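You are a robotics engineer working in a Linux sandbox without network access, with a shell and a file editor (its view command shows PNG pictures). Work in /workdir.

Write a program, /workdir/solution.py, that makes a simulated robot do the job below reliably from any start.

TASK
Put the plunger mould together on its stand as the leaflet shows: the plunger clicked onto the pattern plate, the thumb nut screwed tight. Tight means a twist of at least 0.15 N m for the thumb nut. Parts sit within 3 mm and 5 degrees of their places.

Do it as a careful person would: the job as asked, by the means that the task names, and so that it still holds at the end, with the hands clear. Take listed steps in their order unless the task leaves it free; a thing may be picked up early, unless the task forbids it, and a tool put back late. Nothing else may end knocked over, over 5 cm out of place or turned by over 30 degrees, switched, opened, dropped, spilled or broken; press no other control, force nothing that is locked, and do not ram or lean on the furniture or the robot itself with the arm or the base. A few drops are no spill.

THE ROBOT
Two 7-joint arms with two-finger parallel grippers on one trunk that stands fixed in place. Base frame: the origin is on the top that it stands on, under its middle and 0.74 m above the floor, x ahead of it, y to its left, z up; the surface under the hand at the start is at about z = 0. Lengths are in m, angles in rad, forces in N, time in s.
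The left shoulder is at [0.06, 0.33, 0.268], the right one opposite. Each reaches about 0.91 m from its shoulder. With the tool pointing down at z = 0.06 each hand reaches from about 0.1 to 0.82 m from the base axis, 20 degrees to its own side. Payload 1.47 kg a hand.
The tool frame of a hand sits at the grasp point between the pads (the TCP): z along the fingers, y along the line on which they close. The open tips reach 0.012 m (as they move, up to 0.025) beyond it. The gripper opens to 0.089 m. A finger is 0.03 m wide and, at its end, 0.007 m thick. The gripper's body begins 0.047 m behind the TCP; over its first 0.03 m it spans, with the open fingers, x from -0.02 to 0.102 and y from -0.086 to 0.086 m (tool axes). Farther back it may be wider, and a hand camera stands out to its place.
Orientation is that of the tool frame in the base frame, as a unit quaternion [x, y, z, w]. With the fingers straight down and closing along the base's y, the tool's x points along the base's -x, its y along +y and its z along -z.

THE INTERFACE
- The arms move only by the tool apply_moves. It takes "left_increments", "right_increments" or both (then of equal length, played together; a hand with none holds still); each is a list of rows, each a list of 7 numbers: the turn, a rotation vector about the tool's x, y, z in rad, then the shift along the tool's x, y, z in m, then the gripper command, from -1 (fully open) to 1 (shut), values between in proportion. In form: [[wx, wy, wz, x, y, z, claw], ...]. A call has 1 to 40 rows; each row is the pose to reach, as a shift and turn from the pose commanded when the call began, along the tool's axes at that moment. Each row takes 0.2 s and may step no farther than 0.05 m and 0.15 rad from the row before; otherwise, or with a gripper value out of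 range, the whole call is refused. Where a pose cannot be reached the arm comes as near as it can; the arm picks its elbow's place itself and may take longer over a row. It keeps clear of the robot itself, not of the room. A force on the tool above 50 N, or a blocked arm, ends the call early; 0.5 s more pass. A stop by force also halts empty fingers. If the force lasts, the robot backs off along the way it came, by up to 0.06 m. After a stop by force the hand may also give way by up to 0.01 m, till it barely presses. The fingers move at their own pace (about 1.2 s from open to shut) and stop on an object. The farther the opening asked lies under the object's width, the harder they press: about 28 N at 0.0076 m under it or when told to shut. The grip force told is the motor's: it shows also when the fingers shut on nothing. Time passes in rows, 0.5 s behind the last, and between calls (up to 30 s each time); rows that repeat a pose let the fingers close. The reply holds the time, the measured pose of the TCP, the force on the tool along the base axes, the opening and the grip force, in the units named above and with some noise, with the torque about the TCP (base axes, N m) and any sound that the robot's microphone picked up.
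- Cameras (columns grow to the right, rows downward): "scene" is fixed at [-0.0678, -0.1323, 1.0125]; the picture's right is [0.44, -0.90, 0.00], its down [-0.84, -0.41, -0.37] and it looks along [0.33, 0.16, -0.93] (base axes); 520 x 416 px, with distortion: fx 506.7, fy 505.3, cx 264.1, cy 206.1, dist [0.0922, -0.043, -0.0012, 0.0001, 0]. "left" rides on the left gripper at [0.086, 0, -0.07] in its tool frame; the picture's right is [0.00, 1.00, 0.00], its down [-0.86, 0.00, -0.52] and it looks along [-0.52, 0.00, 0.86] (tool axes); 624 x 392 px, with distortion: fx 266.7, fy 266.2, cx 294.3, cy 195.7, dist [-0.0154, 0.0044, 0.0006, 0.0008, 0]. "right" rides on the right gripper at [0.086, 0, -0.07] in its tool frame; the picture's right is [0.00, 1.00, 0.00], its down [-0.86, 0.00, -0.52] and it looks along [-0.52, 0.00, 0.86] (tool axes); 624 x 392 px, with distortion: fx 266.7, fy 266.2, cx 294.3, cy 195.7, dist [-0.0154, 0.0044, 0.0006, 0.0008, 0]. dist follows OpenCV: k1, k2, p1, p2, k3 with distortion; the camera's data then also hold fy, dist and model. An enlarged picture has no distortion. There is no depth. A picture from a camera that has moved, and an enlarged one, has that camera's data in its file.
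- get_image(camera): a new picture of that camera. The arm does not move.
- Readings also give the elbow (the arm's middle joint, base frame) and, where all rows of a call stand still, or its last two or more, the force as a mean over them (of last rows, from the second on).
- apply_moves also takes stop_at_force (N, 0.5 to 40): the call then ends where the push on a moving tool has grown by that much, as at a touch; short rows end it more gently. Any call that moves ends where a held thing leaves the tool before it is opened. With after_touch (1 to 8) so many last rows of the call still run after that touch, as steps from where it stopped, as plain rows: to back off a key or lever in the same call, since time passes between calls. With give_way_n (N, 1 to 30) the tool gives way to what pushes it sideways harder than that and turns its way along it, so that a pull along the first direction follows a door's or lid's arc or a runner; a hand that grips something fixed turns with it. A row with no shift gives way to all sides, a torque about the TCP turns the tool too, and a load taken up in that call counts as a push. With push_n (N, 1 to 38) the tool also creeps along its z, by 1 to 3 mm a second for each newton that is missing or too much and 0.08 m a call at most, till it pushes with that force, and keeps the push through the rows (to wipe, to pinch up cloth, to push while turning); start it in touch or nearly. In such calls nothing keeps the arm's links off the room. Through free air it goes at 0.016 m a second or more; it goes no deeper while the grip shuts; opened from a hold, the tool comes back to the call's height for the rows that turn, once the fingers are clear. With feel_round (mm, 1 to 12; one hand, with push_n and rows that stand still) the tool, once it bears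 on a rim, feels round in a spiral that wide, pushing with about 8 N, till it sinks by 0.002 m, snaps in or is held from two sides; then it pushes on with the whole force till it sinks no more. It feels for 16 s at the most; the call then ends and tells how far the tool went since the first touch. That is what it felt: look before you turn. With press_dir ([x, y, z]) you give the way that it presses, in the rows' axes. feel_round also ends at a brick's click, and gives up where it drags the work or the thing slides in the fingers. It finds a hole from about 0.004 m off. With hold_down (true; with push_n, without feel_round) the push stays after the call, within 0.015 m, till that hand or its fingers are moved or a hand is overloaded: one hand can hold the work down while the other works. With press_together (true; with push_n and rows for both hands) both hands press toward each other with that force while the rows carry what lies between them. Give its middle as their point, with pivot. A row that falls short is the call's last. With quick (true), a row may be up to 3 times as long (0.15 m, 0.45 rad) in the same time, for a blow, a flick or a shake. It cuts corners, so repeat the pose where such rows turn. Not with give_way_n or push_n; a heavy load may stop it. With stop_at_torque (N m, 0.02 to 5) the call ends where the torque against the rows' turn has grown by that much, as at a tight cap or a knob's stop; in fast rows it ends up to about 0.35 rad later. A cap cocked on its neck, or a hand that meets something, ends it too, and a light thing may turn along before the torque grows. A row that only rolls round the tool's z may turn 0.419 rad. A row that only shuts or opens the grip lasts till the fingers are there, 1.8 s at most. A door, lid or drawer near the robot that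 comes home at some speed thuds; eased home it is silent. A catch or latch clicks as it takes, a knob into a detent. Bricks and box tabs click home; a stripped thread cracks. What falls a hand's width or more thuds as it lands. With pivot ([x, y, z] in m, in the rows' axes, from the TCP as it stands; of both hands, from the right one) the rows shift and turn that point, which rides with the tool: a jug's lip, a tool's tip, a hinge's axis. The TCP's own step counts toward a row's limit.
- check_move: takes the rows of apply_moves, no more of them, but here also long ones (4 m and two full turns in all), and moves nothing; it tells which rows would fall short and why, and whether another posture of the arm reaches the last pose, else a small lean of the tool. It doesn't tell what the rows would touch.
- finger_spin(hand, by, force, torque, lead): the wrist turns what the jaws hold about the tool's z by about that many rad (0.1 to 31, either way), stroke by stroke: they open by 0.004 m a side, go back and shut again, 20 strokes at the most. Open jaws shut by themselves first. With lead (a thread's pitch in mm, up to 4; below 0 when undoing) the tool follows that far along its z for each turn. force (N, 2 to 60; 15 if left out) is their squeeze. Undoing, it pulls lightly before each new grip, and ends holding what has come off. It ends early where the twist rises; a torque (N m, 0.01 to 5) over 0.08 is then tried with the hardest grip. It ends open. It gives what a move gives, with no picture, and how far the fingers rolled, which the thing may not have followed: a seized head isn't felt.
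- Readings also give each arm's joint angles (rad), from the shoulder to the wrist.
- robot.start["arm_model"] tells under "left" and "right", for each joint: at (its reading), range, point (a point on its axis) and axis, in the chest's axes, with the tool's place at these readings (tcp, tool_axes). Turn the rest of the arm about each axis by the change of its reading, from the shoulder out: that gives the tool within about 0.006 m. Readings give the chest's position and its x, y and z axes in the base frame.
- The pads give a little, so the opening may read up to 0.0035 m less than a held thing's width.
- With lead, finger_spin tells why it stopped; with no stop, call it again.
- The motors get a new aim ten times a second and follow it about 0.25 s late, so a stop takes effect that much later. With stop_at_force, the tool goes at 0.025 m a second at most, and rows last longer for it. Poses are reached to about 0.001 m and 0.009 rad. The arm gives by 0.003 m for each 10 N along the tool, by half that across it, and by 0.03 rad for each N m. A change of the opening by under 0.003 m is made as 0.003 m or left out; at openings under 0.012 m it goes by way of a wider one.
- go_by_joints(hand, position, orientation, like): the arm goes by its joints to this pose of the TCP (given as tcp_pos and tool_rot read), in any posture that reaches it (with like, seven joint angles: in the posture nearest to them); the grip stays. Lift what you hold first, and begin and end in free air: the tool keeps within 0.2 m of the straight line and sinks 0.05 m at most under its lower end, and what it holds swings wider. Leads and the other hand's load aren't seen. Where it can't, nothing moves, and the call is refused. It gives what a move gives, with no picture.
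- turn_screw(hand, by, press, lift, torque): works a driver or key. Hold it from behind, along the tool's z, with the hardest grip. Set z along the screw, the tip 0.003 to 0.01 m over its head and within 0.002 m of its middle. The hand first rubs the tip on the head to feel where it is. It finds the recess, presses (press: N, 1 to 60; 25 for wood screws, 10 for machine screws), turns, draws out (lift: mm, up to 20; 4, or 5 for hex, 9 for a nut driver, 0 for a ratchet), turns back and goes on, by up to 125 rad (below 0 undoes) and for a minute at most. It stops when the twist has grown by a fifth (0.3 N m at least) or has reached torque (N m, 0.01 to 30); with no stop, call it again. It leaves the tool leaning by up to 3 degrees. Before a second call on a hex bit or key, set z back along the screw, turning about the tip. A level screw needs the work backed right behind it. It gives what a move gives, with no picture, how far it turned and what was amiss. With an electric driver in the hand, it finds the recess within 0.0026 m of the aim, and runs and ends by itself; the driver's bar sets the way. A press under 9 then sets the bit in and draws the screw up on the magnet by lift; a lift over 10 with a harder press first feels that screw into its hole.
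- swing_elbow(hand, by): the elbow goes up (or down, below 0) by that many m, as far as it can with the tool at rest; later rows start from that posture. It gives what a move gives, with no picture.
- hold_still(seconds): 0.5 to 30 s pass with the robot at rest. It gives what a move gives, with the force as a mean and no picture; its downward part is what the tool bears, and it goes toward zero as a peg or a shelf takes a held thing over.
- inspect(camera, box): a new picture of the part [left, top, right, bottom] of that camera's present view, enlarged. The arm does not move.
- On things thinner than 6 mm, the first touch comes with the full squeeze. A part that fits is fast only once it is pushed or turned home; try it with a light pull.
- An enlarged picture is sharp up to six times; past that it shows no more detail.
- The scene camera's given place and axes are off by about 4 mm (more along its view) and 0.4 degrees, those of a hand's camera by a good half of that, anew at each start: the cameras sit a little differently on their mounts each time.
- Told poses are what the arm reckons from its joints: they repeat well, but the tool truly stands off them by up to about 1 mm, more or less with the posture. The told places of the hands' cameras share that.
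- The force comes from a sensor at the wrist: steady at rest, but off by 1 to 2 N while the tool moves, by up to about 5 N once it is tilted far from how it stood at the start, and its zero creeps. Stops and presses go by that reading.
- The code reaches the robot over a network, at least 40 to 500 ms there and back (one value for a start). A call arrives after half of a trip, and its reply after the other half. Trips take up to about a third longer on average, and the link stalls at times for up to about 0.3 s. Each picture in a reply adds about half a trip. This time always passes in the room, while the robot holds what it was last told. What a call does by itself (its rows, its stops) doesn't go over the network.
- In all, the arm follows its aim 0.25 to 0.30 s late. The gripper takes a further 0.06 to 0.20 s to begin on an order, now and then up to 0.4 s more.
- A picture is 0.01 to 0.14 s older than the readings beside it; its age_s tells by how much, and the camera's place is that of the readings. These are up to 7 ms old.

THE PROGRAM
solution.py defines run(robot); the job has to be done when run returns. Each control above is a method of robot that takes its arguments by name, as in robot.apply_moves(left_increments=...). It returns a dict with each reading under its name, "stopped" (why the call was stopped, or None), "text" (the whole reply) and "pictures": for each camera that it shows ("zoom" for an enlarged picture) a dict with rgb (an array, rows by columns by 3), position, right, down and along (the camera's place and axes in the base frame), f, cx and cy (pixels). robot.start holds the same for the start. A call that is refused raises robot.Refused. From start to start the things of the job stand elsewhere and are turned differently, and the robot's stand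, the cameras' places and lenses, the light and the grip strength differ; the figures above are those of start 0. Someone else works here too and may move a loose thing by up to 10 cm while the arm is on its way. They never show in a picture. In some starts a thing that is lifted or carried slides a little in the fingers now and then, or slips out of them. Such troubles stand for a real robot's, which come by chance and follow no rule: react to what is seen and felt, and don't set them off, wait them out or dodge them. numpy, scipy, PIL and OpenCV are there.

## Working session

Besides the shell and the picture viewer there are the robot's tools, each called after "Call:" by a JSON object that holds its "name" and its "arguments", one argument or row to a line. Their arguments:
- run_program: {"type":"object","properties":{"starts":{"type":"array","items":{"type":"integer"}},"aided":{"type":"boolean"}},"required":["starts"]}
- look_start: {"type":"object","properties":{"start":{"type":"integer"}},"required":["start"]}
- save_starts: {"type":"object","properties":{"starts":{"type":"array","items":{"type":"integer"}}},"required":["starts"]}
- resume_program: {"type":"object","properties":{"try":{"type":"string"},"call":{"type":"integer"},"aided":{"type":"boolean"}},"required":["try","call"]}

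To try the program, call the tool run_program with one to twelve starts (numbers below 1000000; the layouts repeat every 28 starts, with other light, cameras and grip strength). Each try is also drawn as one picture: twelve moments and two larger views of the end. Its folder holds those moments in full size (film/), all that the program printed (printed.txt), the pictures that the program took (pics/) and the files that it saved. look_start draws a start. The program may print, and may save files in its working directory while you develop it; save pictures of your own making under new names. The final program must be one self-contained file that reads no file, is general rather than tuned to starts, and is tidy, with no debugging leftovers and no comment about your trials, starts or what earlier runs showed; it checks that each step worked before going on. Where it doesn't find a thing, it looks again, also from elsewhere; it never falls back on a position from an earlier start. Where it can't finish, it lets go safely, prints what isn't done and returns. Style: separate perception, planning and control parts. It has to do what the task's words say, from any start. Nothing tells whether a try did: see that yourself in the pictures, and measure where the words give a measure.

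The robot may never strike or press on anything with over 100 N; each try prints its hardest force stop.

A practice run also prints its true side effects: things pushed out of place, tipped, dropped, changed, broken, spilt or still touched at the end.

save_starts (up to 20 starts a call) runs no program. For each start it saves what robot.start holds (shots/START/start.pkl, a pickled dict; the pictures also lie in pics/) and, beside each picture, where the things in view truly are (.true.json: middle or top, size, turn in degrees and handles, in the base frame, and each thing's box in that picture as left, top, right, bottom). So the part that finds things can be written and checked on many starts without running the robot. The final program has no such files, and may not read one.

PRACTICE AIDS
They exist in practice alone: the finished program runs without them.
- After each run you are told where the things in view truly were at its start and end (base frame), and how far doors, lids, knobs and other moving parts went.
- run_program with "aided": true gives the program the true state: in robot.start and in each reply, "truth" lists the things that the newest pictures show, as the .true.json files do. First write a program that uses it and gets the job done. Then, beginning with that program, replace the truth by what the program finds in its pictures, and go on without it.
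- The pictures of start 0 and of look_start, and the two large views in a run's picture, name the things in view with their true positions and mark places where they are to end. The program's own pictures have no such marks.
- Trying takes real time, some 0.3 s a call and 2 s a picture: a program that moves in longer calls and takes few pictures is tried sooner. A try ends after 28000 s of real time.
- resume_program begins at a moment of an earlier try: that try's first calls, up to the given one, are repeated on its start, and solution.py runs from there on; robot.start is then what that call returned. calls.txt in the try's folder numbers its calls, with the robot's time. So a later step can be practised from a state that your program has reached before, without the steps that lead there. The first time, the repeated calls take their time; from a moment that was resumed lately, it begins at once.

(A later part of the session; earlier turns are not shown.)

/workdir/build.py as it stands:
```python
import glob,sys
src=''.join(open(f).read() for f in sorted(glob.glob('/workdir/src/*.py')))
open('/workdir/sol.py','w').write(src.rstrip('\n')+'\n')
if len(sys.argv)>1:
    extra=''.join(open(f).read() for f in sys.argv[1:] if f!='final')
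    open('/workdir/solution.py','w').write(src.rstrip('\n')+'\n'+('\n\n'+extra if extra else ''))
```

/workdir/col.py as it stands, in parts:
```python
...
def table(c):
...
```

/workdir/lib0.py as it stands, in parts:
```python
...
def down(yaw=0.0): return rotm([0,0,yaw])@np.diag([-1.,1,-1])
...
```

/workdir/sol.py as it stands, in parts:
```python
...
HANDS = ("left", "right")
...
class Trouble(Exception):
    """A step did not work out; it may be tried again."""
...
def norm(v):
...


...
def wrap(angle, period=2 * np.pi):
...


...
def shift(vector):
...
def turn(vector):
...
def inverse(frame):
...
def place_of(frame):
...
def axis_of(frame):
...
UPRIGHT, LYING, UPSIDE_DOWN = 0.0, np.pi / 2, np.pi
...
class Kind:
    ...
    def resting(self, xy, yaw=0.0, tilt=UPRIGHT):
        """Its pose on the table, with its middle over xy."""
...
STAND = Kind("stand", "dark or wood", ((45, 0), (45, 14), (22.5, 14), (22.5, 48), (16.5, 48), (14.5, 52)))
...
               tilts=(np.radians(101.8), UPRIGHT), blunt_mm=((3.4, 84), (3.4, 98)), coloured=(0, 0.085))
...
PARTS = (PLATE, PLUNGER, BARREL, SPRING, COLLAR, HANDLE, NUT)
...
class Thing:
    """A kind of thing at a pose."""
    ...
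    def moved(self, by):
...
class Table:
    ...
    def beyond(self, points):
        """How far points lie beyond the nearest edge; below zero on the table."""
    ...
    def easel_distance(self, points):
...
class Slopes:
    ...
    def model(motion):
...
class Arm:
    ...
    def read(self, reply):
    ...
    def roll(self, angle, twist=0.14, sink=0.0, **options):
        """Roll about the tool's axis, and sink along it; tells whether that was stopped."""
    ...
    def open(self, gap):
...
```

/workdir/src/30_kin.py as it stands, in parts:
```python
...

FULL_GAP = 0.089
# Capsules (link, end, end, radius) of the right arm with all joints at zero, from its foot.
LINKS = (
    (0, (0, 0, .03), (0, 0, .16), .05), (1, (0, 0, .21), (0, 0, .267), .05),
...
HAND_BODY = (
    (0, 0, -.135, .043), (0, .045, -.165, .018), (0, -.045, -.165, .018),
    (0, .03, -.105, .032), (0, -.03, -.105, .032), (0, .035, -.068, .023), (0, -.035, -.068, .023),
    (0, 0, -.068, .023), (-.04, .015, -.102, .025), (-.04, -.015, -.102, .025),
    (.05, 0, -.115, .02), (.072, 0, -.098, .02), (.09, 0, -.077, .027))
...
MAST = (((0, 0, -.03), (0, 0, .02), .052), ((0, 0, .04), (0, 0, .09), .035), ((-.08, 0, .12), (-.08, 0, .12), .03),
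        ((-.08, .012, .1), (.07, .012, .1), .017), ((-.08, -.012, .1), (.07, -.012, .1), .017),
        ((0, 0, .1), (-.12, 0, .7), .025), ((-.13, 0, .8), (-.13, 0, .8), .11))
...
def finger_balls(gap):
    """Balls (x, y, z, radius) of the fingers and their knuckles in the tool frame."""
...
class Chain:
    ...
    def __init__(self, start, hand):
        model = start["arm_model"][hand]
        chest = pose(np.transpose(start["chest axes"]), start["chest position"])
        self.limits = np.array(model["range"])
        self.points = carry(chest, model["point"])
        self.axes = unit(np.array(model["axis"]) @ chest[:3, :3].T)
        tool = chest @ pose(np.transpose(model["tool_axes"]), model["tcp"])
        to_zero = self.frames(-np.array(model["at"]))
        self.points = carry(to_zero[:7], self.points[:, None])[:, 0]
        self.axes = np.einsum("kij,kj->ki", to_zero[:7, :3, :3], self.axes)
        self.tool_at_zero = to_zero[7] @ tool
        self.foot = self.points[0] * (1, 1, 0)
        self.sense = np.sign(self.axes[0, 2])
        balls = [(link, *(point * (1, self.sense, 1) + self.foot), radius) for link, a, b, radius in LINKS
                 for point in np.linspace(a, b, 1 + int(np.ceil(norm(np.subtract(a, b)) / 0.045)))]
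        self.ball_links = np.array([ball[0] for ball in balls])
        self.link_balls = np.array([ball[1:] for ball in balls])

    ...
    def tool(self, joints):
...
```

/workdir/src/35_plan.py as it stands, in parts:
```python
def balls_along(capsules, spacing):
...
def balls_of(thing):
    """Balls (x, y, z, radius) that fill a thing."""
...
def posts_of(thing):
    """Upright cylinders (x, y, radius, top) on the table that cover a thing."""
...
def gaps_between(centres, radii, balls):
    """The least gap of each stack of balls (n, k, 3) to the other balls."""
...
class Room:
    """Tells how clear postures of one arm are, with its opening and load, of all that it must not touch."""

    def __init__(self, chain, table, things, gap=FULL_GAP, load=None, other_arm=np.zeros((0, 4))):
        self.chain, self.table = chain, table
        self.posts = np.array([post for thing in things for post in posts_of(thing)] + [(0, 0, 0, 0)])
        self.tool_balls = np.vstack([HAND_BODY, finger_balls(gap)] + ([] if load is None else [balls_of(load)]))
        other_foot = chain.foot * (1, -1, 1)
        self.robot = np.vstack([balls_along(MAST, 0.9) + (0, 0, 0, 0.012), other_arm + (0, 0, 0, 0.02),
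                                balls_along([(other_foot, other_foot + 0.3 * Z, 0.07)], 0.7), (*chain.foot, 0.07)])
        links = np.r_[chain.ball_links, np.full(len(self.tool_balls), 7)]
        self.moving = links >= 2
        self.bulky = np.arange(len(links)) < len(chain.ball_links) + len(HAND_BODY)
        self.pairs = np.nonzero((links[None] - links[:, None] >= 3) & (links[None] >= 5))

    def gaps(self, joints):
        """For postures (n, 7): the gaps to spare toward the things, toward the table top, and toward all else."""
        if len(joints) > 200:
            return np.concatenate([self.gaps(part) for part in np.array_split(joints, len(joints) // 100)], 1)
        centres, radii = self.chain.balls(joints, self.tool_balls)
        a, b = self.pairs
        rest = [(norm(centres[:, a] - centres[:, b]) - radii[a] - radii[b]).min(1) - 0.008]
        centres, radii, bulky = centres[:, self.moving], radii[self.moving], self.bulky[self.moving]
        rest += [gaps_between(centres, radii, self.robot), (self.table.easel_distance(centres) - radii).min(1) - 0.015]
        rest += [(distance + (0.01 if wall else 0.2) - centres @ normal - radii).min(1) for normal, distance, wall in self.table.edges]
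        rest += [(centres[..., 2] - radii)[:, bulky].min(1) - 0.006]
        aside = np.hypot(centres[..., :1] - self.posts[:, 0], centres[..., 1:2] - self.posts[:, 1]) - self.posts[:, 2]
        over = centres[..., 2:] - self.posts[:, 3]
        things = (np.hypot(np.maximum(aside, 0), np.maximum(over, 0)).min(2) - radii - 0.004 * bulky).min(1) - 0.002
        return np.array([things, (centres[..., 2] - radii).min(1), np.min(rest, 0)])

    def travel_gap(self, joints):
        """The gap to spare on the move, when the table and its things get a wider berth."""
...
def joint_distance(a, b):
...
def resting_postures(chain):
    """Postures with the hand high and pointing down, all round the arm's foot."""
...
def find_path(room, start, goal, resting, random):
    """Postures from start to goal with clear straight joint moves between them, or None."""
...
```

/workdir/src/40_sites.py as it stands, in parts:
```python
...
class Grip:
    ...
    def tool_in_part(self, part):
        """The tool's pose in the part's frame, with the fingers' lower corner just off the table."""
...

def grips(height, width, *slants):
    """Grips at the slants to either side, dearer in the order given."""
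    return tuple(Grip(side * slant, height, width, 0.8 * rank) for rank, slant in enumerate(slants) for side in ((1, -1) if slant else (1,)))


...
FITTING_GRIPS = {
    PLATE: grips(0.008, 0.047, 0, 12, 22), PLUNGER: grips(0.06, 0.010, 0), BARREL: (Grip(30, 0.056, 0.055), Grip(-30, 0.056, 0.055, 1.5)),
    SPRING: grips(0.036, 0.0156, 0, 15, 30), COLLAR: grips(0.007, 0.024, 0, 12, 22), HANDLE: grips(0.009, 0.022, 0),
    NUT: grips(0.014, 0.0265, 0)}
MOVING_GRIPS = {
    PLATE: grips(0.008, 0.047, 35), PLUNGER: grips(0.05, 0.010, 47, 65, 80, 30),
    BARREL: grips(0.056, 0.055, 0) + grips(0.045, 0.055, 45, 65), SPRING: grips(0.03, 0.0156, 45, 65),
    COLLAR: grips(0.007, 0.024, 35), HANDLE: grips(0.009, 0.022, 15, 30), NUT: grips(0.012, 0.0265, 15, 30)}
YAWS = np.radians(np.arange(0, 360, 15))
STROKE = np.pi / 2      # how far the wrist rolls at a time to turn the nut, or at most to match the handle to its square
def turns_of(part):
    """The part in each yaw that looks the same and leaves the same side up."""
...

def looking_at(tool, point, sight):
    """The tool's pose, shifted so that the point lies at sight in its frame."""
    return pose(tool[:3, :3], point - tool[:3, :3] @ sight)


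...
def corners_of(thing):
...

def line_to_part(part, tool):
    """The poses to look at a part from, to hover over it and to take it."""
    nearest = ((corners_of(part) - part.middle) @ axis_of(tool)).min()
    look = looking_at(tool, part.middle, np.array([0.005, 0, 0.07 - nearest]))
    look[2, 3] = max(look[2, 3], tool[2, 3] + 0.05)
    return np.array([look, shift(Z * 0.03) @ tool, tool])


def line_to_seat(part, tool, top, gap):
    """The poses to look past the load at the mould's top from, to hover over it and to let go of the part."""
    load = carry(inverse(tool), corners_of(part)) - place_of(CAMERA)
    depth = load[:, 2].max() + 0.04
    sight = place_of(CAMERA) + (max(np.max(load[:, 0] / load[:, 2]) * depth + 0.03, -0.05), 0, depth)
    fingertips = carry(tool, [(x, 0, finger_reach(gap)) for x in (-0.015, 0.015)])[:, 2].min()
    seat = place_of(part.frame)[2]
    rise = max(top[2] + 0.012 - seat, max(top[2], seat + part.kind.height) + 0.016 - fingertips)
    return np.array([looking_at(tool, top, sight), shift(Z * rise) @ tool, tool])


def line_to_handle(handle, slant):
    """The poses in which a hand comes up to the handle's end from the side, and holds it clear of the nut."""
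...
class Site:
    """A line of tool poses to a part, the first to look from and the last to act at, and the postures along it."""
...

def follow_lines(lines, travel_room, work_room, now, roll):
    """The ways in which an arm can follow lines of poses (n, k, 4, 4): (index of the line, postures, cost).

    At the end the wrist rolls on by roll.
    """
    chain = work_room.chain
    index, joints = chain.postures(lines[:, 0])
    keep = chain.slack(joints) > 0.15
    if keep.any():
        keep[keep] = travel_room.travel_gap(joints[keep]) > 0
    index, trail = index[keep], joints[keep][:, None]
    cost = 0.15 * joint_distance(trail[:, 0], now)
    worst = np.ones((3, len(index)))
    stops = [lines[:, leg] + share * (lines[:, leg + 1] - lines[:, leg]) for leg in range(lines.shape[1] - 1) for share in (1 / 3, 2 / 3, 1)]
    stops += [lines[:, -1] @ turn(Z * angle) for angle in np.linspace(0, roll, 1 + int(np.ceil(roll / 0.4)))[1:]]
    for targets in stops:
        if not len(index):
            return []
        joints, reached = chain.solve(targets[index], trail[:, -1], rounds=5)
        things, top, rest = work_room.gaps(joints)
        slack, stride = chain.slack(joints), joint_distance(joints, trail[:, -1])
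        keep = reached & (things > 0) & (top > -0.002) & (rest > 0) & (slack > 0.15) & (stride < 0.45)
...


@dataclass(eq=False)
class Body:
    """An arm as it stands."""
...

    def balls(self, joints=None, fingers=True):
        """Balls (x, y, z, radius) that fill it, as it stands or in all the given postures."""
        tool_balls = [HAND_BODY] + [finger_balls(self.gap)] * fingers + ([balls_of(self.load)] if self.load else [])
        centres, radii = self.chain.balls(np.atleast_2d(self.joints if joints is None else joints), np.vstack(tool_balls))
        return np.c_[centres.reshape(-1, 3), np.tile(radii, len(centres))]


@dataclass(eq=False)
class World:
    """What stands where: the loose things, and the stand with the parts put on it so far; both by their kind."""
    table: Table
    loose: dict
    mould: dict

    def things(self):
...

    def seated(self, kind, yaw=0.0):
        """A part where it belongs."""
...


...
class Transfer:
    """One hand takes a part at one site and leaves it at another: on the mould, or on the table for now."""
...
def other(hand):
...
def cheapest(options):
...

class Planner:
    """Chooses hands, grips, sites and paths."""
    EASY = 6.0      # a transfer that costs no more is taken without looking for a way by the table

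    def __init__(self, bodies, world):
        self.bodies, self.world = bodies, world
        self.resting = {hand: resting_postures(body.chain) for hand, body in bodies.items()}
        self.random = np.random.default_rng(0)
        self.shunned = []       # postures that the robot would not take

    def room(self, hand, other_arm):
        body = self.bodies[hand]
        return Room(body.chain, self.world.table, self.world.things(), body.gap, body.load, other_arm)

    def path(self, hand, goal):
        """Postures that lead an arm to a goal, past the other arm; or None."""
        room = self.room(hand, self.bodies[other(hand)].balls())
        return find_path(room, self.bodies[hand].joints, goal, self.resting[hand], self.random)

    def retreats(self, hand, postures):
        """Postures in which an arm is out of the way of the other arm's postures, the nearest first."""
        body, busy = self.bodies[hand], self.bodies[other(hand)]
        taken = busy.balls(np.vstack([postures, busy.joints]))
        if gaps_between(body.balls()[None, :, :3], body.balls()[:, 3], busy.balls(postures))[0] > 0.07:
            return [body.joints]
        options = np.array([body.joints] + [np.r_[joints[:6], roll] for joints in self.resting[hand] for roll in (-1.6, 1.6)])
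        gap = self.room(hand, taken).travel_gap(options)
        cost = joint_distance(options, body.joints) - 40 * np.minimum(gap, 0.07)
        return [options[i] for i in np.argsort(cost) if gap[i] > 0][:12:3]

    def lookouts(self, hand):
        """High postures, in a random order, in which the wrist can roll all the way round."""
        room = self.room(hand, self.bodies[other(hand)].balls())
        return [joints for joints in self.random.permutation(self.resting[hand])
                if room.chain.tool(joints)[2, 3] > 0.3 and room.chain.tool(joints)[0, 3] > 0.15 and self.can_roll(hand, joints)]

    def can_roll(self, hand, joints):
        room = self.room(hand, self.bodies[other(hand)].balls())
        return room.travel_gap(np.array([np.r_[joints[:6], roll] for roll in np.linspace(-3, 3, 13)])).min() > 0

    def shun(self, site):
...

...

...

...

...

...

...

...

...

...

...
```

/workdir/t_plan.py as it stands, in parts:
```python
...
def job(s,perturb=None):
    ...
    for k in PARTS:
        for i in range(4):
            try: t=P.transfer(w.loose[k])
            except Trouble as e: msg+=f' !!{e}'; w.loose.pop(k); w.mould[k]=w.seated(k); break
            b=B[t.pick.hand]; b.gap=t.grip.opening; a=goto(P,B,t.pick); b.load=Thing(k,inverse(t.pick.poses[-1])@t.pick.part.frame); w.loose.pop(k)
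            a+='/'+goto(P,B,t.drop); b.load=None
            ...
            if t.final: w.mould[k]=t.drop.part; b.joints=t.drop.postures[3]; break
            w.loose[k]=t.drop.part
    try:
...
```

```bash
cd /workdir && python - <<'E'
p='src/30_kin.py'; s=open(p).read()
s=s.replace('''        self.limits = np.array(model["range"])
''','''        self.limits = np.array(model["range"])
        self.limits[3, 0] = STRETCHED
''')
s=s.replace('''FULL_GAP = 0.089
''','''FULL_GAP = 0.089
STRETCHED = 0.7     # the elbow's angle below which the arm is too nearly straight to work
''')
open(p,'w').write(s)

p='src/35_plan.py'; s=open(p).read()
s=s.replace('''        self.robot = np.vstack([balls_along(MAST, 0.9) + (0, 0, 0, 0.012), other_arm + (0, 0, 0, 0.02),
                                balls_along([(other_foot, other_foot + 0.3 * Z, 0.07)], 0.7), (*chain.foot, 0.07)])
''','''        column = [(other_foot, other_foot + 0.14 * Z, 0.09), (other_foot + 0.2 * Z, other_foot + 0.28 * Z, 0.075)]
        self.robot = np.vstack([balls_along(MAST, 0.9) + (0, 0, 0, 0.012), other_arm, balls_along(column, 0.5)])
''')
s=s.replace('''        self.pairs = np.nonzero((links[None] - links[:, None] >= 3) & (links[None] >= 5))
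''','''        self.pairs = np.nonzero((links[None] - links[:, None] >= 3) & (links[None] >= 5))
        self.pair_berths = np.array([0.04, 0.018, 0.018, 0.008, 0.008])[links[self.pairs[0]]]
''')
s=s.replace("- radii[a] - radii[b]).min(1) - 0.008]","- radii[a] - radii[b] - self.pair_berths).min(1)]")
s=s.replace("other_arm=np.zeros((0, 4))","other_arm=NO_BALLS")
s="\n\nNO_BALLS = np.zeros((0, 4))\n"+s
open(p,'w').write(s)

p='src/40_sites.py'; s=open(p).read()
s=s.replace('''    PLATE: grips(0.008, 0.047, 35), PLUNGER: grips(0.05, 0.010, 47, 65, 80, 30),
''','''    STAND: grips(0.042, 0.045, 0, 20, 40), PLATE: grips(0.008, 0.047, 35),
    PLUNGER: grips(0.05, 0.010, 47, 65, 80, 102, 125) + tuple(replace(grip, cost=1.0) for grip in grips(0.072, 0.010, 58)),
''')
s=s.replace('''YAWS = np.radians''','''GRIPS = {kind: FITTING_GRIPS.get(kind, ()) + further for kind, further in MOVING_GRIPS.items()}
YAWS = np.radians''')
a=s.index("def line_to_part("); b=s.index("def line_to_seat(")
s=s[:a]+'''def line_to_part(part, tool, lift):
    """The poses to look at a part from, to hover over it and to take it."""
    nearest = ((corners_of(part) - part.middle) @ axis_of(tool)).min()
    look = looking_at(tool, part.middle, np.array([0.005, 0, 0.07 - nearest]))
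    look[2, 3] = max(look[2, 3], tool[2, 3] + lift + 0.02)
    return np.array([look, shift(Z * lift) @ tool, tool])


'''+s[b:]
s=s.replace('''def looking_at(''','''def layings(kind, spot, tilt):
    """The ways, other than its turns, in which a part can rest at a spot with a tilt."""
    count, span = (4, np.pi) if kind.sides else (1, 0) if tilt in (UPRIGHT, UPSIDE_DOWN) else (8, 2 * np.pi)
    return [Thing(kind, kind.resting(spot, span * k / count, tilt)) for k in range(count)]


def looking_at(''')
s=s.replace('''def follow_lines(lines, travel_room, work_room, now, roll):
    """The ways in which an arm can follow lines of poses (n, k, 4, 4): (index of the line, postures, cost).

    At the end the wrist rolls on by roll.
    """
    chain = work_room.chain
''','''def follow_lines(lines, travel_room, leg_rooms, now, roll):
    """The ways in which an arm can follow lines of poses (n, 3, 4, 4): (index of the line, postures, cost).

    Each of the two legs has its room. At the end the wrist rolls on by roll.
    """
    chain = travel_room.chain
''')
s=s.replace('''    stops = [lines[:, leg] + share * (lines[:, leg + 1] - lines[:, leg]) for leg in range(lines.shape[1] - 1) for share in (1 / 3, 2 / 3, 1)]
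    stops += [lines[:, -1] @ turn(Z * angle) for angle in np.linspace(0, roll, 1 + int(np.ceil(roll / 0.4)))[1:]]
    for targets in stops:
''','''    stops = [(room, lines[:, leg] + share * (lines[:, leg + 1] - lines[:, leg]))
             for leg, room in enumerate(leg_rooms) for share in (1 / 3, 2 / 3, 1)]
    stops += [(leg_rooms[-1], lines[:, -1] @ turn(Z * angle)) for angle in np.linspace(0, roll, 1 + int(np.ceil(roll / 0.4)))[1:]]
    for room, targets in stops:
''')
s=s.replace("things, top, rest = work_room.gaps(joints)","things, top, rest = room.gaps(joints)")
a=s.index("    def balls(self, joints=None, fingers=True):"); b=s.index("@dataclass(eq=False)\nclass World")
s=s[:a]+'''    def balls(self, joints=None, fingers=True):
        """Balls (x, y, z, radius) that fill it, as it stands or in all the given postures."""
        tool_balls = [HAND_BODY] + [finger_balls(self.gap)] * fingers + ([balls_of(self.load)] if self.load else [])
        centres, radii = self.chain.balls(np.atleast_2d(self.joints if joints is None else joints), np.vstack(tool_balls))
        return np.c_[centres.reshape(-1, 3), np.tile(radii, len(centres))]

    def berth(self, joints=None, hand=0.02, fingers=True):
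        """Its balls, grown by what the other arm has to keep away from its links and from its hand."""
        balls = self.balls(joints, fingers).reshape(1 if joints is None else len(joints), -1, 4)
        balls[..., 3] += np.where(np.arange(balls.shape[1]) < len(self.chain.ball_links), 0.03, hand)
        return balls.reshape(-1, 4)


'''+s[b:]
s=s.replace('''    def seated(self, kind, yaw=0.0):''','''    def is_over_mould(self, part):
        return bool(self.mould) and part.frame[2, 3] > 0.01 and norm((part.middle - self.top())[:2]) < 0.02

    def lift(self, part):
        """How far a part has to go straight up to be free."""
        return max(0.03, self.top()[2] + 0.015 - part.frame[2, 3]) if self.is_over_mould(part) else 0.03

    def seated(self, kind, yaw=0.0):''')
a=s.index("class Planner:")
s=s[:a]+'''class Planner:
    """Chooses hands, grips, sites and paths."""
    EASY = 6.0      # a transfer that costs no more is taken without looking for a way by the table

    def __init__(self, bodies, world):
        self.bodies, self.world = bodies, world
        self.resting = {hand: resting_postures(body.chain) for hand, body in bodies.items()}
        self.random = np.random.default_rng(0)
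        self.failed = []        # sites at which something went wrong

    # ---- Paths ----

    def room(self, hand, other_arm=None):
        """The room of an arm as it is, beside the other arm as that is or beside the given balls."""
        body = self.bodies[hand]
        other_arm = self.bodies[other(hand)].berth() if other_arm is None else other_arm
        return Room(body.chain, self.world.table, self.world.things(), body.gap, body.load, other_arm)

    def path(self, hand, goal):
        """Postures that lead an arm to a goal, past the other arm; or None."""
        return find_path(self.room(hand), self.bodies[hand].joints, goal, self.resting[hand], self.random)

    def retreats(self, hand, postures):
        """Postures in which an arm is out of the way of the other arm's postures, the nearest first."""
        body, busy = self.bodies[hand], self.bodies[other(hand)]
        if gaps_between(body.balls()[None, :, :3], body.balls()[:, 3], busy.balls(postures))[0] > 0.07:
            return [body.joints]
        options = np.array([body.joints] + [np.r_[joints[:6], roll] for joints in self.resting[hand] for roll in (-1.6, 1.6)])
        gap = self.room(hand, busy.berth(postures)).travel_gap(options)
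        gap = np.where(self.room(hand).travel_gap(options) > 0, gap, -1)
        cost = joint_distance(options, body.joints) - 40 * np.minimum(gap, 0.06)
        return [options[i] for i in np.argsort(cost) if gap[i] > 0][:12:3]

    def lookouts(self, hand):
        """High postures over the table, in a random order, in which the wrist can roll all the way round."""
        postures = self.random.permutation(self.resting[hand])
        places = place_of(self.bodies[hand].chain.tool(postures))
        over = (places[:, 2] > 0.3) & (places[:, 0] > 0.15) & (self.world.table.beyond(places) < -0.1)
        return (joints for joints in postures[over] if self.can_roll(hand, joints))

    def can_roll(self, hand, joints):
        return self.room(hand).travel_gap(np.array([np.r_[joints[:6], roll] for roll in np.linspace(-3, 3, 13)])).min() > 0

    def is_clear(self, hand):
        """Whether a hand is clear of the table and its things."""
        things, top, _ = self.room(hand).gaps(self.bodies[hand].joints[None])
        return things[0] > 0.008 and top[0] > 0.02

    # ---- Sites ----

    def sites(self, hand, parts, lines, gap, touched, load=None, roll=0.0, other_arm=NO_BALLS):
        """The sites at which a hand can work along one of the lines to the parts, the easiest first."""
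        def room(without, carried):
            things = [thing for thing in self.world.things() if thing.kind not in without]
            return Room(self.bodies[hand].chain, self.world.table, things, gap, carried, other_arm)

        ways = follow_lines(np.array(lines), room([parts[0].kind], load), (room(touched, load), room(touched, None)),
                            self.bodies[hand].joints, roll)
        failed = [site.postures[-1] for site in self.failed if site.hand == hand]
        return sorted((Site(hand, parts[i], lines[i], trail, cost + sum(2.5 * (joint_distance(trail, joints).min() < 0.3) for joints in failed))
                       for i, trail, cost in ways), key=lambda site: site.cost)

    def part_sites(self, hand, parts, load, grip):
        """Where a hand has one of the parts in its fingers as the load: to take it from there, or to put it there."""
        touched = (load.kind, *self.world.mould) if self.world.is_over_mould(parts[0]) else (load.kind,)
        lines = [line_to_part(part, part.frame @ inverse(load.frame), self.world.lift(part)) for part in parts]
        return self.sites(hand, parts, lines, grip.opening, touched, load)

    def picks(self, part, ways):
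        """The best site for each of the ways (hand, grip) that can take a part: (grip, site), the easiest first."""
        found = [(grip, site) for hand, grip in ways if abs(np.radians(abs(grip.slant)) - part.rest) < 1.1
                 for site in self.part_sites(hand, turns_of(part), grip.load(part), grip)[:1]]
        return sorted(found, key=lambda pick: pick[0].cost + pick[1].cost)

    def seats(self, kind):
        """The best site for each way (hand, grip) that can put a part on the mould."""
        found, parts = {}, [self.world.seated(kind, yaw) for yaw in YAWS]
        for hand, grip in itertools.product(HANDS, FITTING_GRIPS[kind]):
            load = grip.load(parts[0])
            lines = [line_to_seat(part, part.frame @ inverse(load.frame), self.world.top(), grip.opening) for part in parts]
            for site in self.sites(hand, parts, lines, grip.opening, (kind, *self.world.mould), load, STROKE * (kind in (HANDLE, NUT)))[:1]:
                found[hand, grip] = site
        return found

    def viewpoint(self, kind):
        """A site from which a hand sees a part on the mould, however high it hangs there."""
        picks = self.picks(Thing(kind, shift(self.world.top())), itertools.product(HANDS, GRIPS[kind]))
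        if not picks:
            raise Trouble("no hand can look at the mould")
        return picks[0]

    # ---- Moving parts ----

    def free_spots(self, kind, tilt, hands):
        """Places on the table with room for a part, the handiest for the hands first."""
        spots = np.array([(x, y, 0) for x in np.arange(0.0, 0.62, 0.02) for y in np.arange(-0.6, 0.6, 0.02)])
        posts = np.array([post for thing in self.world.things() if thing.kind is not kind for post in posts_of(thing)]
                         + [(0, 0, 0.1, 1)] + [(*body.chain.foot[:2], 0.12, 1) for body in self.bodies.values()])
        room = np.min([(norm(spots[:, None, :2] - posts[:, :2]) - posts[:, 2] - 0.3 * np.minimum(posts[:, 3], 0.1)).min(1),
                       self.world.table.easel_distance(spots) - 0.04, -self.world.table.beyond(spots) - 0.08], 0)
        room -= norm(corners_of(Thing(kind, kind.resting((0, 0), 0, tilt)))[:, :2]).max()
        cost = sum((norm(spots - self.bodies[hand].chain.foot) - 0.36) ** 2 for hand in hands) * 10 - 6 * np.minimum(room, 0.07)
        chosen = []
        for i in np.argsort(cost):
            if room[i] > 0.012 and all(norm(spots[i] - spot) > 0.07 for spot in chosen):
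                chosen.append(spots[i])
        return chosen[:10]

    def relay(self, part, picks, tilt, hands, onward_cost):
        """The best way to put a part down elsewhere with a tilt, counting what it costs to go on from there: (cost, way)."""
        best = (np.inf, None)
        for rank, spot in enumerate(self.free_spots(part.kind, tilt, hands) if picks else ()):
            for there in layings(part.kind, spot, tilt):
                if best[1] and (rank > 3 or best[0] < 2 * self.EASY):
                    return best
                ways = [Transfer(grip, pick, drop, False) for grip, pick in picks[:6] if abs(np.radians(abs(grip.slant)) - tilt) < 1.45
                        for drop in self.part_sites(pick.hand, turns_of(there), grip.load(part), grip)[:1]]
                if ways:
                    best = min(best, (cheapest(ways).cost + onward_cost(there), cheapest(ways)), key=lambda found: found[0])
        return best

    def transfer(self, part):
        """The next move that brings a part nearer to the mould.

        That is onto the mould if a hand can do that easily; else upright to where one can; else lying to where it can be
        stood up; else it is a neighbour's move out of the way.
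        """
        kind = part.kind
        seats = self.seats(kind)
        if not seats:
            raise Trouble(f"no hand can bring the {kind.name} to the mould")

        def fitting(thing):
            return cheapest(Transfer(grip, pick, seats[pick.hand, grip], True) for grip, pick in self.picks(thing, seats))

        def standing_cost(thing):
            ways = [(hand, grip) for hand in HANDS for grip in GRIPS[kind] if abs(grip.slant) <= 65]
            return min((grip.cost + pick.cost for grip, pick in self.picks(thing, ways)), default=np.inf)

        direct = fitting(part) if part.rest == UPRIGHT else None
        if direct and direct.cost < self.EASY:
            return direct
        picks = self.picks(part, itertools.product(HANDS, GRIPS[kind]))
        hands = [min(seats, key=lambda way: seats[way].cost + way[1].cost)[0]] + [pick.hand for _, pick in picks[:1]]
        cost, move = self.relay(part, picks, UPRIGHT, hands, lambda there: getattr(fitting(there), "cost", np.inf))
        if direct and direct.cost < cost + 2:
            return direct
        if not move and part.rest != UPRIGHT:
            move = self.relay(part, picks, min(kind.tilts, key=lambda tilt: abs(tilt - LYING)), hands, standing_cost)[1]
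        move = move or self.clearing(part)
        if not move:
            raise Trouble(f"no hand can take the {kind.name}")
        return move

    def clearing(self, part):
        """A move that takes the nearest other part away from one that is hemmed in, or None."""
        others = [thing for thing in self.world.loose.values() if thing.kind in PARTS and thing.kind is not part.kind]
        for thing in sorted(others, key=lambda thing: norm(thing.middle - part.middle)):
            if norm(thing.middle - part.middle) < 0.12:
                picks = self.picks(thing, itertools.product(HANDS, GRIPS[thing.kind]))
                move = self.relay(thing, picks, thing.rest, HANDS, lambda there: 100 * (norm(there.middle - part.middle) < 0.15))[1]
                if move:
                    return move
        return None

    def aside(self, hand, grip):
        """A site at which a hand can put its load down."""
        body = self.bodies[hand]
        kind, lean = body.load.kind, body.load.moved(body.chain.tool(body.joints)).tilt
        for tilt in sorted(kind.tilts, key=lambda rest: abs(rest - lean)):
            for spot in self.free_spots(kind, tilt, [hand]):
                for site in self.part_sites(hand, [part for there in layings(kind, spot, tilt) for part in turns_of(there)], body.load, grip)[:1]:
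                    return site
        raise Trouble(f"there is no room to put the {kind.name} down")

    # ---- Screwing ----

    def tightening(self, handle_yaw):
        """The sites of the hand that holds the handle and of the one that turns the nut; the handle may turn for them."""
        grip = FITTING_GRIPS[NUT][0]
        nuts = turns_of(self.world.mould[NUT])
        lines = [line_to_part(nut, nut.frame @ grip.tool_in_part(nut), 0.03) for nut in nuts]
        handles = [self.world.seated(HANDLE, handle_yaw + yaw) for yaw in YAWS]
        holds = [replace(site, cost=site.cost + dear + 0.3 * (abs(wrap(site.part.yaw - handle_yaw, np.pi)) > 0.01))
                 for hand in HANDS if self.sites(other(hand), nuts, lines, grip.opening, self.world.mould, None, STROKE)
                 for slant, dear in ((90, 0.1), (75, 0), (60, 0.3), (-90, 1))
                 for site in self.sites(hand, handles, [line_to_handle(handle, slant) for handle in handles], 0.04, self.world.mould)[:12]]
        best_cost, best, tried = np.inf, None, []
        for hold in sorted(holds, key=lambda site: site.cost):
            if hold.cost > best_cost - 1 or len(tried) > (15 if best else 60):
                break
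            if any(hold.hand == site.hand and joint_distance(hold.postures[-1], site.postures[-1]) < 0.35 for site in tried):
                continue
            tried.append(hold)
            holder = replace(self.bodies[hold.hand], gap=0.04, load=None).berth(hold.postures[::3], 0.008, fingers=False)
            for twist in self.sites(other(hold.hand), nuts, lines, grip.opening, self.world.mould, None, STROKE, holder)[:1]:
                if hold.cost + twist.cost < best_cost:
                    best_cost, best = hold.cost + twist.cost, (hold, twist)
        if best is None:
            raise Trouble("the two hands cannot reach the handle and the nut together")
        return best
'''
s=s.replace('''

def grips(height''','''
    def load(self, part):
        """The part in the tool frame, when taken as it rests."""
        return Thing(part.kind, inverse(self.tool_in_part(part)))


def grips(height''')
open(p,'w').write(s)
E
python build.py && export OMP_NUM_THREADS=1 OPENBLAS_NUM_THREADS=1 && sed -i 's/            b=B\[t.pick.hand\]; b.gap=t.grip.opening; a=goto(P,B,t.pick); b.load=Thing(k,inverse(t.pick.poses\[-1\])@t.pick.part.frame); w.loose.pop(k)/            kk=t.pick.part.kind; b=B[t.pick.hand]; b.gap=t.grip.opening; a=goto(P,B,t.pick); b.load=Thing(kk,inverse(t.pick.poses[-1])@t.pick.part.frame); w.loose.pop(kk); msg+="*"*(kk is not k)/; s/w.loose\[k\]=t.drop.part/w.loose[kk]=t.drop.part/; s/for i in range(4):/for i in range(6):/' t_plan.py && (timeout 560 python t_plan.py $(seq 0 2 27) > v/p1.txt 2>&1 & timeout 560 python t_plan.py $(seq 1 2 27) > v/p2.txt 2>&1; wait); cat v/p1.txt v/p2.txt | sort -n | sed -E 's/ (plat|plun|barr|spri|coll|hand|nut|>)[LR]-?[0-9]+\([0-2]\.[0-9],[0-2]\.[0-9];w?[0-9]\/w?[0-9]\)/ \1/g'
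```

```text
0: plat plun > barr spri coll hand nut holdR60d(0.6,0.8;2,2) 24s
1: plat plun > > barr spri coll hand nut holdL75d(0.8,1.1;w2,3) 28s
2:* plat !!no hand can take the pattern plate plun > barr spri coll hand nut holdL75d(0.7,0.2;2,2) 30s
3: platL0(0.2,4.3;2/2) plun > barr* spri !!no hand can take the spring coll hand !!no hand can take the thumb nut holdL75d(0.8,0.7;w2,3) 25s
4: plat plun > barr spri coll !!no hand can take the handle nut holdR75d(0.7,0.7;w2,2) 21s
5: plat plun > > barr spri coll hand nut > holdR75d(0.6,0.3;2,2) 28s
6: plat plun > barr spri coll handL0(3.3,0.3;w2/2) nut > holdR75d(0.9,0.3;2,2) 23s
7: plat plun > > barr spri coll hand nut > holdL75d(0.7,0.4;3,NOPATH) 31s
8: plat plun > barr spri coll hand > nutL30(4.8,1.2;2/2) > holdL75d(0.7,0.6;w2,2) 21s
9: plat !!no hand can bring the plunger to the mould barr spri coll !!no hand can bring the handle to the mould !!no hand can bring the thumb nut to the mould !!the two hands cannot reach the handle and the nut together 8s
10: !!no hand can take the pattern plate plun > barr spri coll hand nut holdR75d(0.7,1.0;w2,2) 22s
11: plat plun > barr spri coll hand nut holdL75d(0.7,1.4;w2,2) 25s
12: plat plun > barr spri coll hand nut holdL75d(0.8,1.5;w2,2) 25s
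13: plat plun > > barr spri coll handL0(3.2,0.2;w2/2) nutL-30(3.2,0.3;w3/3) > holdL75d(0.7,0.4;w2,2) 28s
14: plat plun > barr spri coll* hand !!no hand can take the handle nut holdL75d(0.7,1.1;w2,2) 28s
15: plat plun > barr spri coll hand nut holdR75d(0.7,0.2;2,2) 22s
16: plat plun > barr spri coll hand > nut > holdR75d(0.8,0.4;2,2) 24s
17: plat plun > > barr spri coll hand nut holdL75d(0.3,1.1;w4,2) 24s
18: plat plun > > barr spri coll hand !!no hand can take the thumb nut holdL75d(0.7,0.3;2,2) 23s
19: plat plun > barr !!no hand can take the spring coll hand nut holdR75d(0.6,2.3;w2,3) 24s
20: plat plun > barr spri coll hand nut holdR75d(0.7,0.8;w2,2) 19s
21: plat !!no hand can bring the plunger to the mould !!no hand can take the barrel spri coll handL0(0.2,3.1;2/2) nut > holdR75d(0.9,2.4;2,2) 23s
22: plat plun > barr spri coll !!no hand can take the handle nut holdL75d(0.4,2.1;w2,2) 24s
23: plat plunR-80(5.7,3.3;w3/4) > barr spri coll hand nut holdR75d(0.8,0.9;w2,2) 22s
24: plat plunR125(3.0,1.0;w2/2) > > barr spri coll hand nut holdR75d(0.5,0.4;2,2) 25s
25: platR-35(3.8,0.3;2/3) > plun > barr spriR-15(3.2,0.2;2/w2) coll hand nut holdR75d(0.8,3.3;w2,2) 36s
26: plat plun > barr spri coll hand nut holdL75d(0.7,0.8;w2,2) 24s
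27: plat plun > barr spri coll hand > nut > holdR75d(0.6,0.4;2,2) 21s
```

```bash
cd /workdir; ls; wc -l src/*; cat src/00_head.py src/10_things.py
```

```text
build.py
calib.py
col.py
dev.py
exp.py
hooks.py
lib0.py
meas.py
mont.py
ov.py
pics
probe.py
rec.py
runs
shape.py
shots
sol.py
solution.py
src
start0
sv
t_bias.py
t_dbg.py
t_f2.py
t_fing.py
t_fit.py
t_kin.py
t_ov.py
t_ov2.py
t_plan.py
t_probe.py
t_spring.py
t_sv.py
top.py
v
worlds.pkl
    90 src/00_head.py
   134 src/10_things.py
   316 src/20_see.py
   142 src/25_fit.py
    63 src/27_measure.py
   140 src/30_kin.py
   134 src/35_plan.py
   425 src/40_sites.py
   170 src/50_arm.py
   377 src/60_job.py
  1991 total
"""Put the plunger mould together on its stand with a two-armed robot.

The file has five parts: geometry, what is known of the things, perception
(pictures to poses), planning (poses to postures and paths) and control (the
robot's calls). The job at the end ties them together.
"""
import itertools
from dataclasses import dataclass, field, replace

import cv2
import numpy as np
from scipy.sparse.csgraph import dijkstra
from scipy.spatial.transform import Rotation

HANDS = ("left", "right")
X, Y, Z = np.eye(3)


class Trouble(Exception):
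    """A step did not work out; it may be tried again."""


# =============================================================================
# Geometry: poses are 4 x 4 matrices, alone or in stacks
# =============================================================================

def norm(v):
    return np.linalg.norm(v, axis=-1)


def unit(v):
    return v / np.maximum(norm(v), 1e-12)[..., None]


def wrap(angle, period=2 * np.pi):
    return (angle + period / 2) % period - period / 2


def heading(angle):
    return np.array([np.cos(angle), np.sin(angle), 0.0])


def pose(rotation=np.eye(3), position=(0, 0, 0)):
    matrix = np.eye(4)
    matrix[:3, :3], matrix[:3, 3] = rotation, position
    return matrix


def shift(vector):
    return pose(position=vector)


def turn(vector):
    return pose(Rotation.from_rotvec(vector).as_matrix())


def turned_about(frame, vector, point):
    """The pose after a turn about an axis through a point, both in the base frame."""
    return shift(point) @ turn(vector) @ shift(-np.asarray(point)) @ frame


def inverse(frame):
    return np.linalg.inv(frame)


def carry(frame, points):
    """Points given in a frame, expressed in the frame's parent."""
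    return np.asarray(points) @ np.swapaxes(frame[..., :3, :3], -1, -2) + frame[..., None, :3, 3]


def place_of(frame):
    return frame[..., :3, 3]


def axis_of(frame):
    return frame[..., :3, 2]


def rotation_vector(frame):
    return Rotation.from_matrix(frame[..., :3, :3]).as_rotvec()


def angle_between(a, b):
    return np.arccos(np.clip(np.sum(unit(a) * unit(b), -1), -1, 1))


def segment_distance(points, a, b):
    along = np.clip((points - a) @ (b - a) / max((b - a) @ (b - a), 1e-12), 0, 1)
    return norm(points - a - along[..., None] * (b - a))


# =============================================================================
# The things: each has its origin in the middle of its underside, z along its axis
# =============================================================================

UPRIGHT, LYING, UPSIDE_DOWN = 0.0, np.pi / 2, np.pi
SQUARE = ((1, 1), (-1, 1), (-1, -1), (1, -1))
LOBE_DEPTH = 0.001


@dataclass(frozen=True, eq=False)
class Kind:
    """A body of revolution, or a bar or block if it has sides."""
    name: str
    colour: str
    outline_mm: tuple               # (radius, height) from the bottom up
    tilts: tuple = (UPRIGHT,)       # the leans of its axis in which it can rest
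    sides: tuple = ()               # half length and half width
    hole_mm: float = 0              # half the width of the hole in its top
    blunt_mm: tuple = ()            # corners of the outline that show no edge, nor does the wall above them
    lobes: int = 0                  # round its widest part
    coloured: tuple = (0, 1)        # the heights between which it has its colour

    @property
    def outline(self):
        return np.array(self.outline_mm) / 1000

    @property
    def height(self):
        return self.outline[-1, 1]

    @property
    def radius(self):
        return self.outline[:, 0].max()

    def ring(self, radius, height):
        """The corners of its cross-section at a corner of the outline."""
        if self.sides:
            return np.array([(x * self.sides[0], y * self.sides[1], height) for x, y in SQUARE])
        points = circle(radius, height, int(np.clip(radius * 6000, 24, 96)))
        if self.lobes and radius == self.radius:
            points[:, :2] *= 1 - LOBE_DEPTH / radius * np.sin(self.lobes / 2 * np.arctan2(points[:, 1:2], points[:, :1])) ** 2
        return points

    def holes(self):
        half = self.hole_mm / 1000
        square = np.array([(x * half, y * half, self.height) for x, y in SQUARE])
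        return [square if self.sides else circle(half, self.height, 32)] if half else []

    def pieces(self, heights=(0, 1)):
        """Clouds of points whose convex hulls make up the body."""
        if self.sides:
            return [np.r_[self.ring(0, 0), self.ring(0, self.height)]]
        return [np.r_[circle(*low, 20), circle(*high, 20)] for low, high in itertools.pairwise(self.outline)
                if heights[0] <= low[1] < high[1] <= heights[1]]

    def resting(self, xy, yaw=0.0, tilt=UPRIGHT):
        """Its pose on the table, with its middle over xy."""
        frame = turn(Z * yaw) @ turn(Y * tilt)
        lowest = np.min(self.outline[:, 1] * np.cos(tilt) - self.outline[:, 0] * np.sin(tilt))
        middle = axis_of(frame) * self.height / 2
        return shift([xy[0] - middle[0], xy[1] - middle[1], -lowest]) @ frame

    def contains(self, points, skin=0.0):
        """Which points, given in its own frame, lie deeper inside than skin."""
        height = points[..., 2]
        within = (height > skin) & (height < self.height - skin)
        if self.sides:
            return within & np.all(np.abs(points[..., :2]) < np.subtract(self.sides, skin), -1)
        radii, heights = self.outline[:, 0], self.outline[:, 1] + 1e-9 * np.arange(len(self.outline))
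        wall = np.minimum(np.interp(height - skin, heights, radii), np.interp(height + skin, heights, radii))
        return within & (norm(points[..., :2]) < wall - skin - LOBE_DEPTH * bool(self.lobes))


def circle(radius, height, count):
    angles = np.arange(count) * 2 * np.pi / count
    return np.c_[radius * np.cos(angles), radius * np.sin(angles), np.full(count, height)]


STAND = Kind("stand", "dark or wood", ((45, 0), (45, 14), (22.5, 14), (22.5, 48), (16.5, 48), (14.5, 52)))
PLATE = Kind("pattern plate", "pink", ((23.4, 0), (23.4, 11.6), (5.75, 11.6), (5.75, 17.8), (5.25, 19.4)))
PLUNGER = Kind("plunger", "green", ((23.25, 0), (23.25, 10.8), (4.6, 10.8), (4.6, 84), (3.4, 84), (3.4, 98), (3, 98), (3, 108.8), (2, 110)),
               tilts=(np.radians(101.8), UPRIGHT), blunt_mm=((3.4, 84), (3.4, 98)), coloured=(0, 0.085))
BARREL = Kind("barrel", "grey", ((27.5, 0), (27.5, 64), (11, 64), (11, 74)), (UPRIGHT, LYING), hole_mm=5.6)
SPRING = Kind("spring", "grey", ((7, 0), (7.5, 0.8), (7.5, 44), (7, 45)), (UPRIGHT, LYING), blunt_mm=((7, 0), (7, 45)))
COLLAR = Kind("collar", "yellow", ((11.85, 0), (11.85, 10)), hole_mm=6.45)
HANDLE = Kind("handle", "green", ((41.5, 0), (41.5, 14)), sides=(0.0395, 0.0106), hole_mm=3.8)
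NUT = Kind("thumb nut", "pink", ((7, 0), (7, 4.85), (13.95, 4.85), (13.95, 17), (11, 19)), lobes=8)
SHANK = Kind("square shank", "grey", ((5, 0), (5, 14)), sides=(0.0035, 0.0035))
BLOCK = Kind("peg block", "wood", ((42.5, 0), (42.5, 12)), sides=(0.03, 0.03))
TUB = Kind("tub", "yellow", ((55, 0), (55, 112), (56, 112), (56, 128)), coloured=(0.11, 1))
PARTS = (PLATE, PLUNGER, BARREL, SPRING, COLLAR, HANDLE, NUT)
# The height of each part's underside over the table in the finished mould.
SEAT = {STAND: 0.0, PLATE: 0.048, PLUNGER: 0.060, BARREL: 0.014, SPRING: 0.088, COLLAR: 0.133, HANDLE: 0.144, NUT: 0.158}
# The leaflet's easel, seen from its side: (back from its front edge, height); and its width.
EASEL, EASEL_WIDTH = np.array([(0, 0), (0.134, 0.265), (0.14, 0.265), (0.193, 0)]), 0.42


@dataclass(frozen=True, eq=False)
class Thing:
    """A kind of thing at a pose."""
    kind: Kind
    frame: np.ndarray

    @property
    def middle(self):
        return place_of(self.frame) + axis_of(self.frame) * self.kind.height / 2

    @property
    def tilt(self):
        return angle_between(axis_of(self.frame), Z)

    @property
    def top(self):
        return place_of(self.frame) + axis_of(self.frame) * self.kind.height

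    @property
    def rest(self):
        """The tilt of the way of resting that it is nearest to."""
        return min(self.kind.tilts, key=lambda tilt: abs(tilt - self.tilt))

    @property
    def yaw(self):
        return np.arctan2(-self.frame[0, 1], self.frame[1, 1])

    def pieces(self, heights=(0, 1)):
        return [carry(self.frame, piece) for piece in self.kind.pieces(heights)]

    def moved(self, by):
        return Thing(self.kind, by @ self.frame)

    def contains(self, points, skin=0.0):
        return self.kind.contains((points - place_of(self.frame)) @ self.frame[:3, :3], skin)
```

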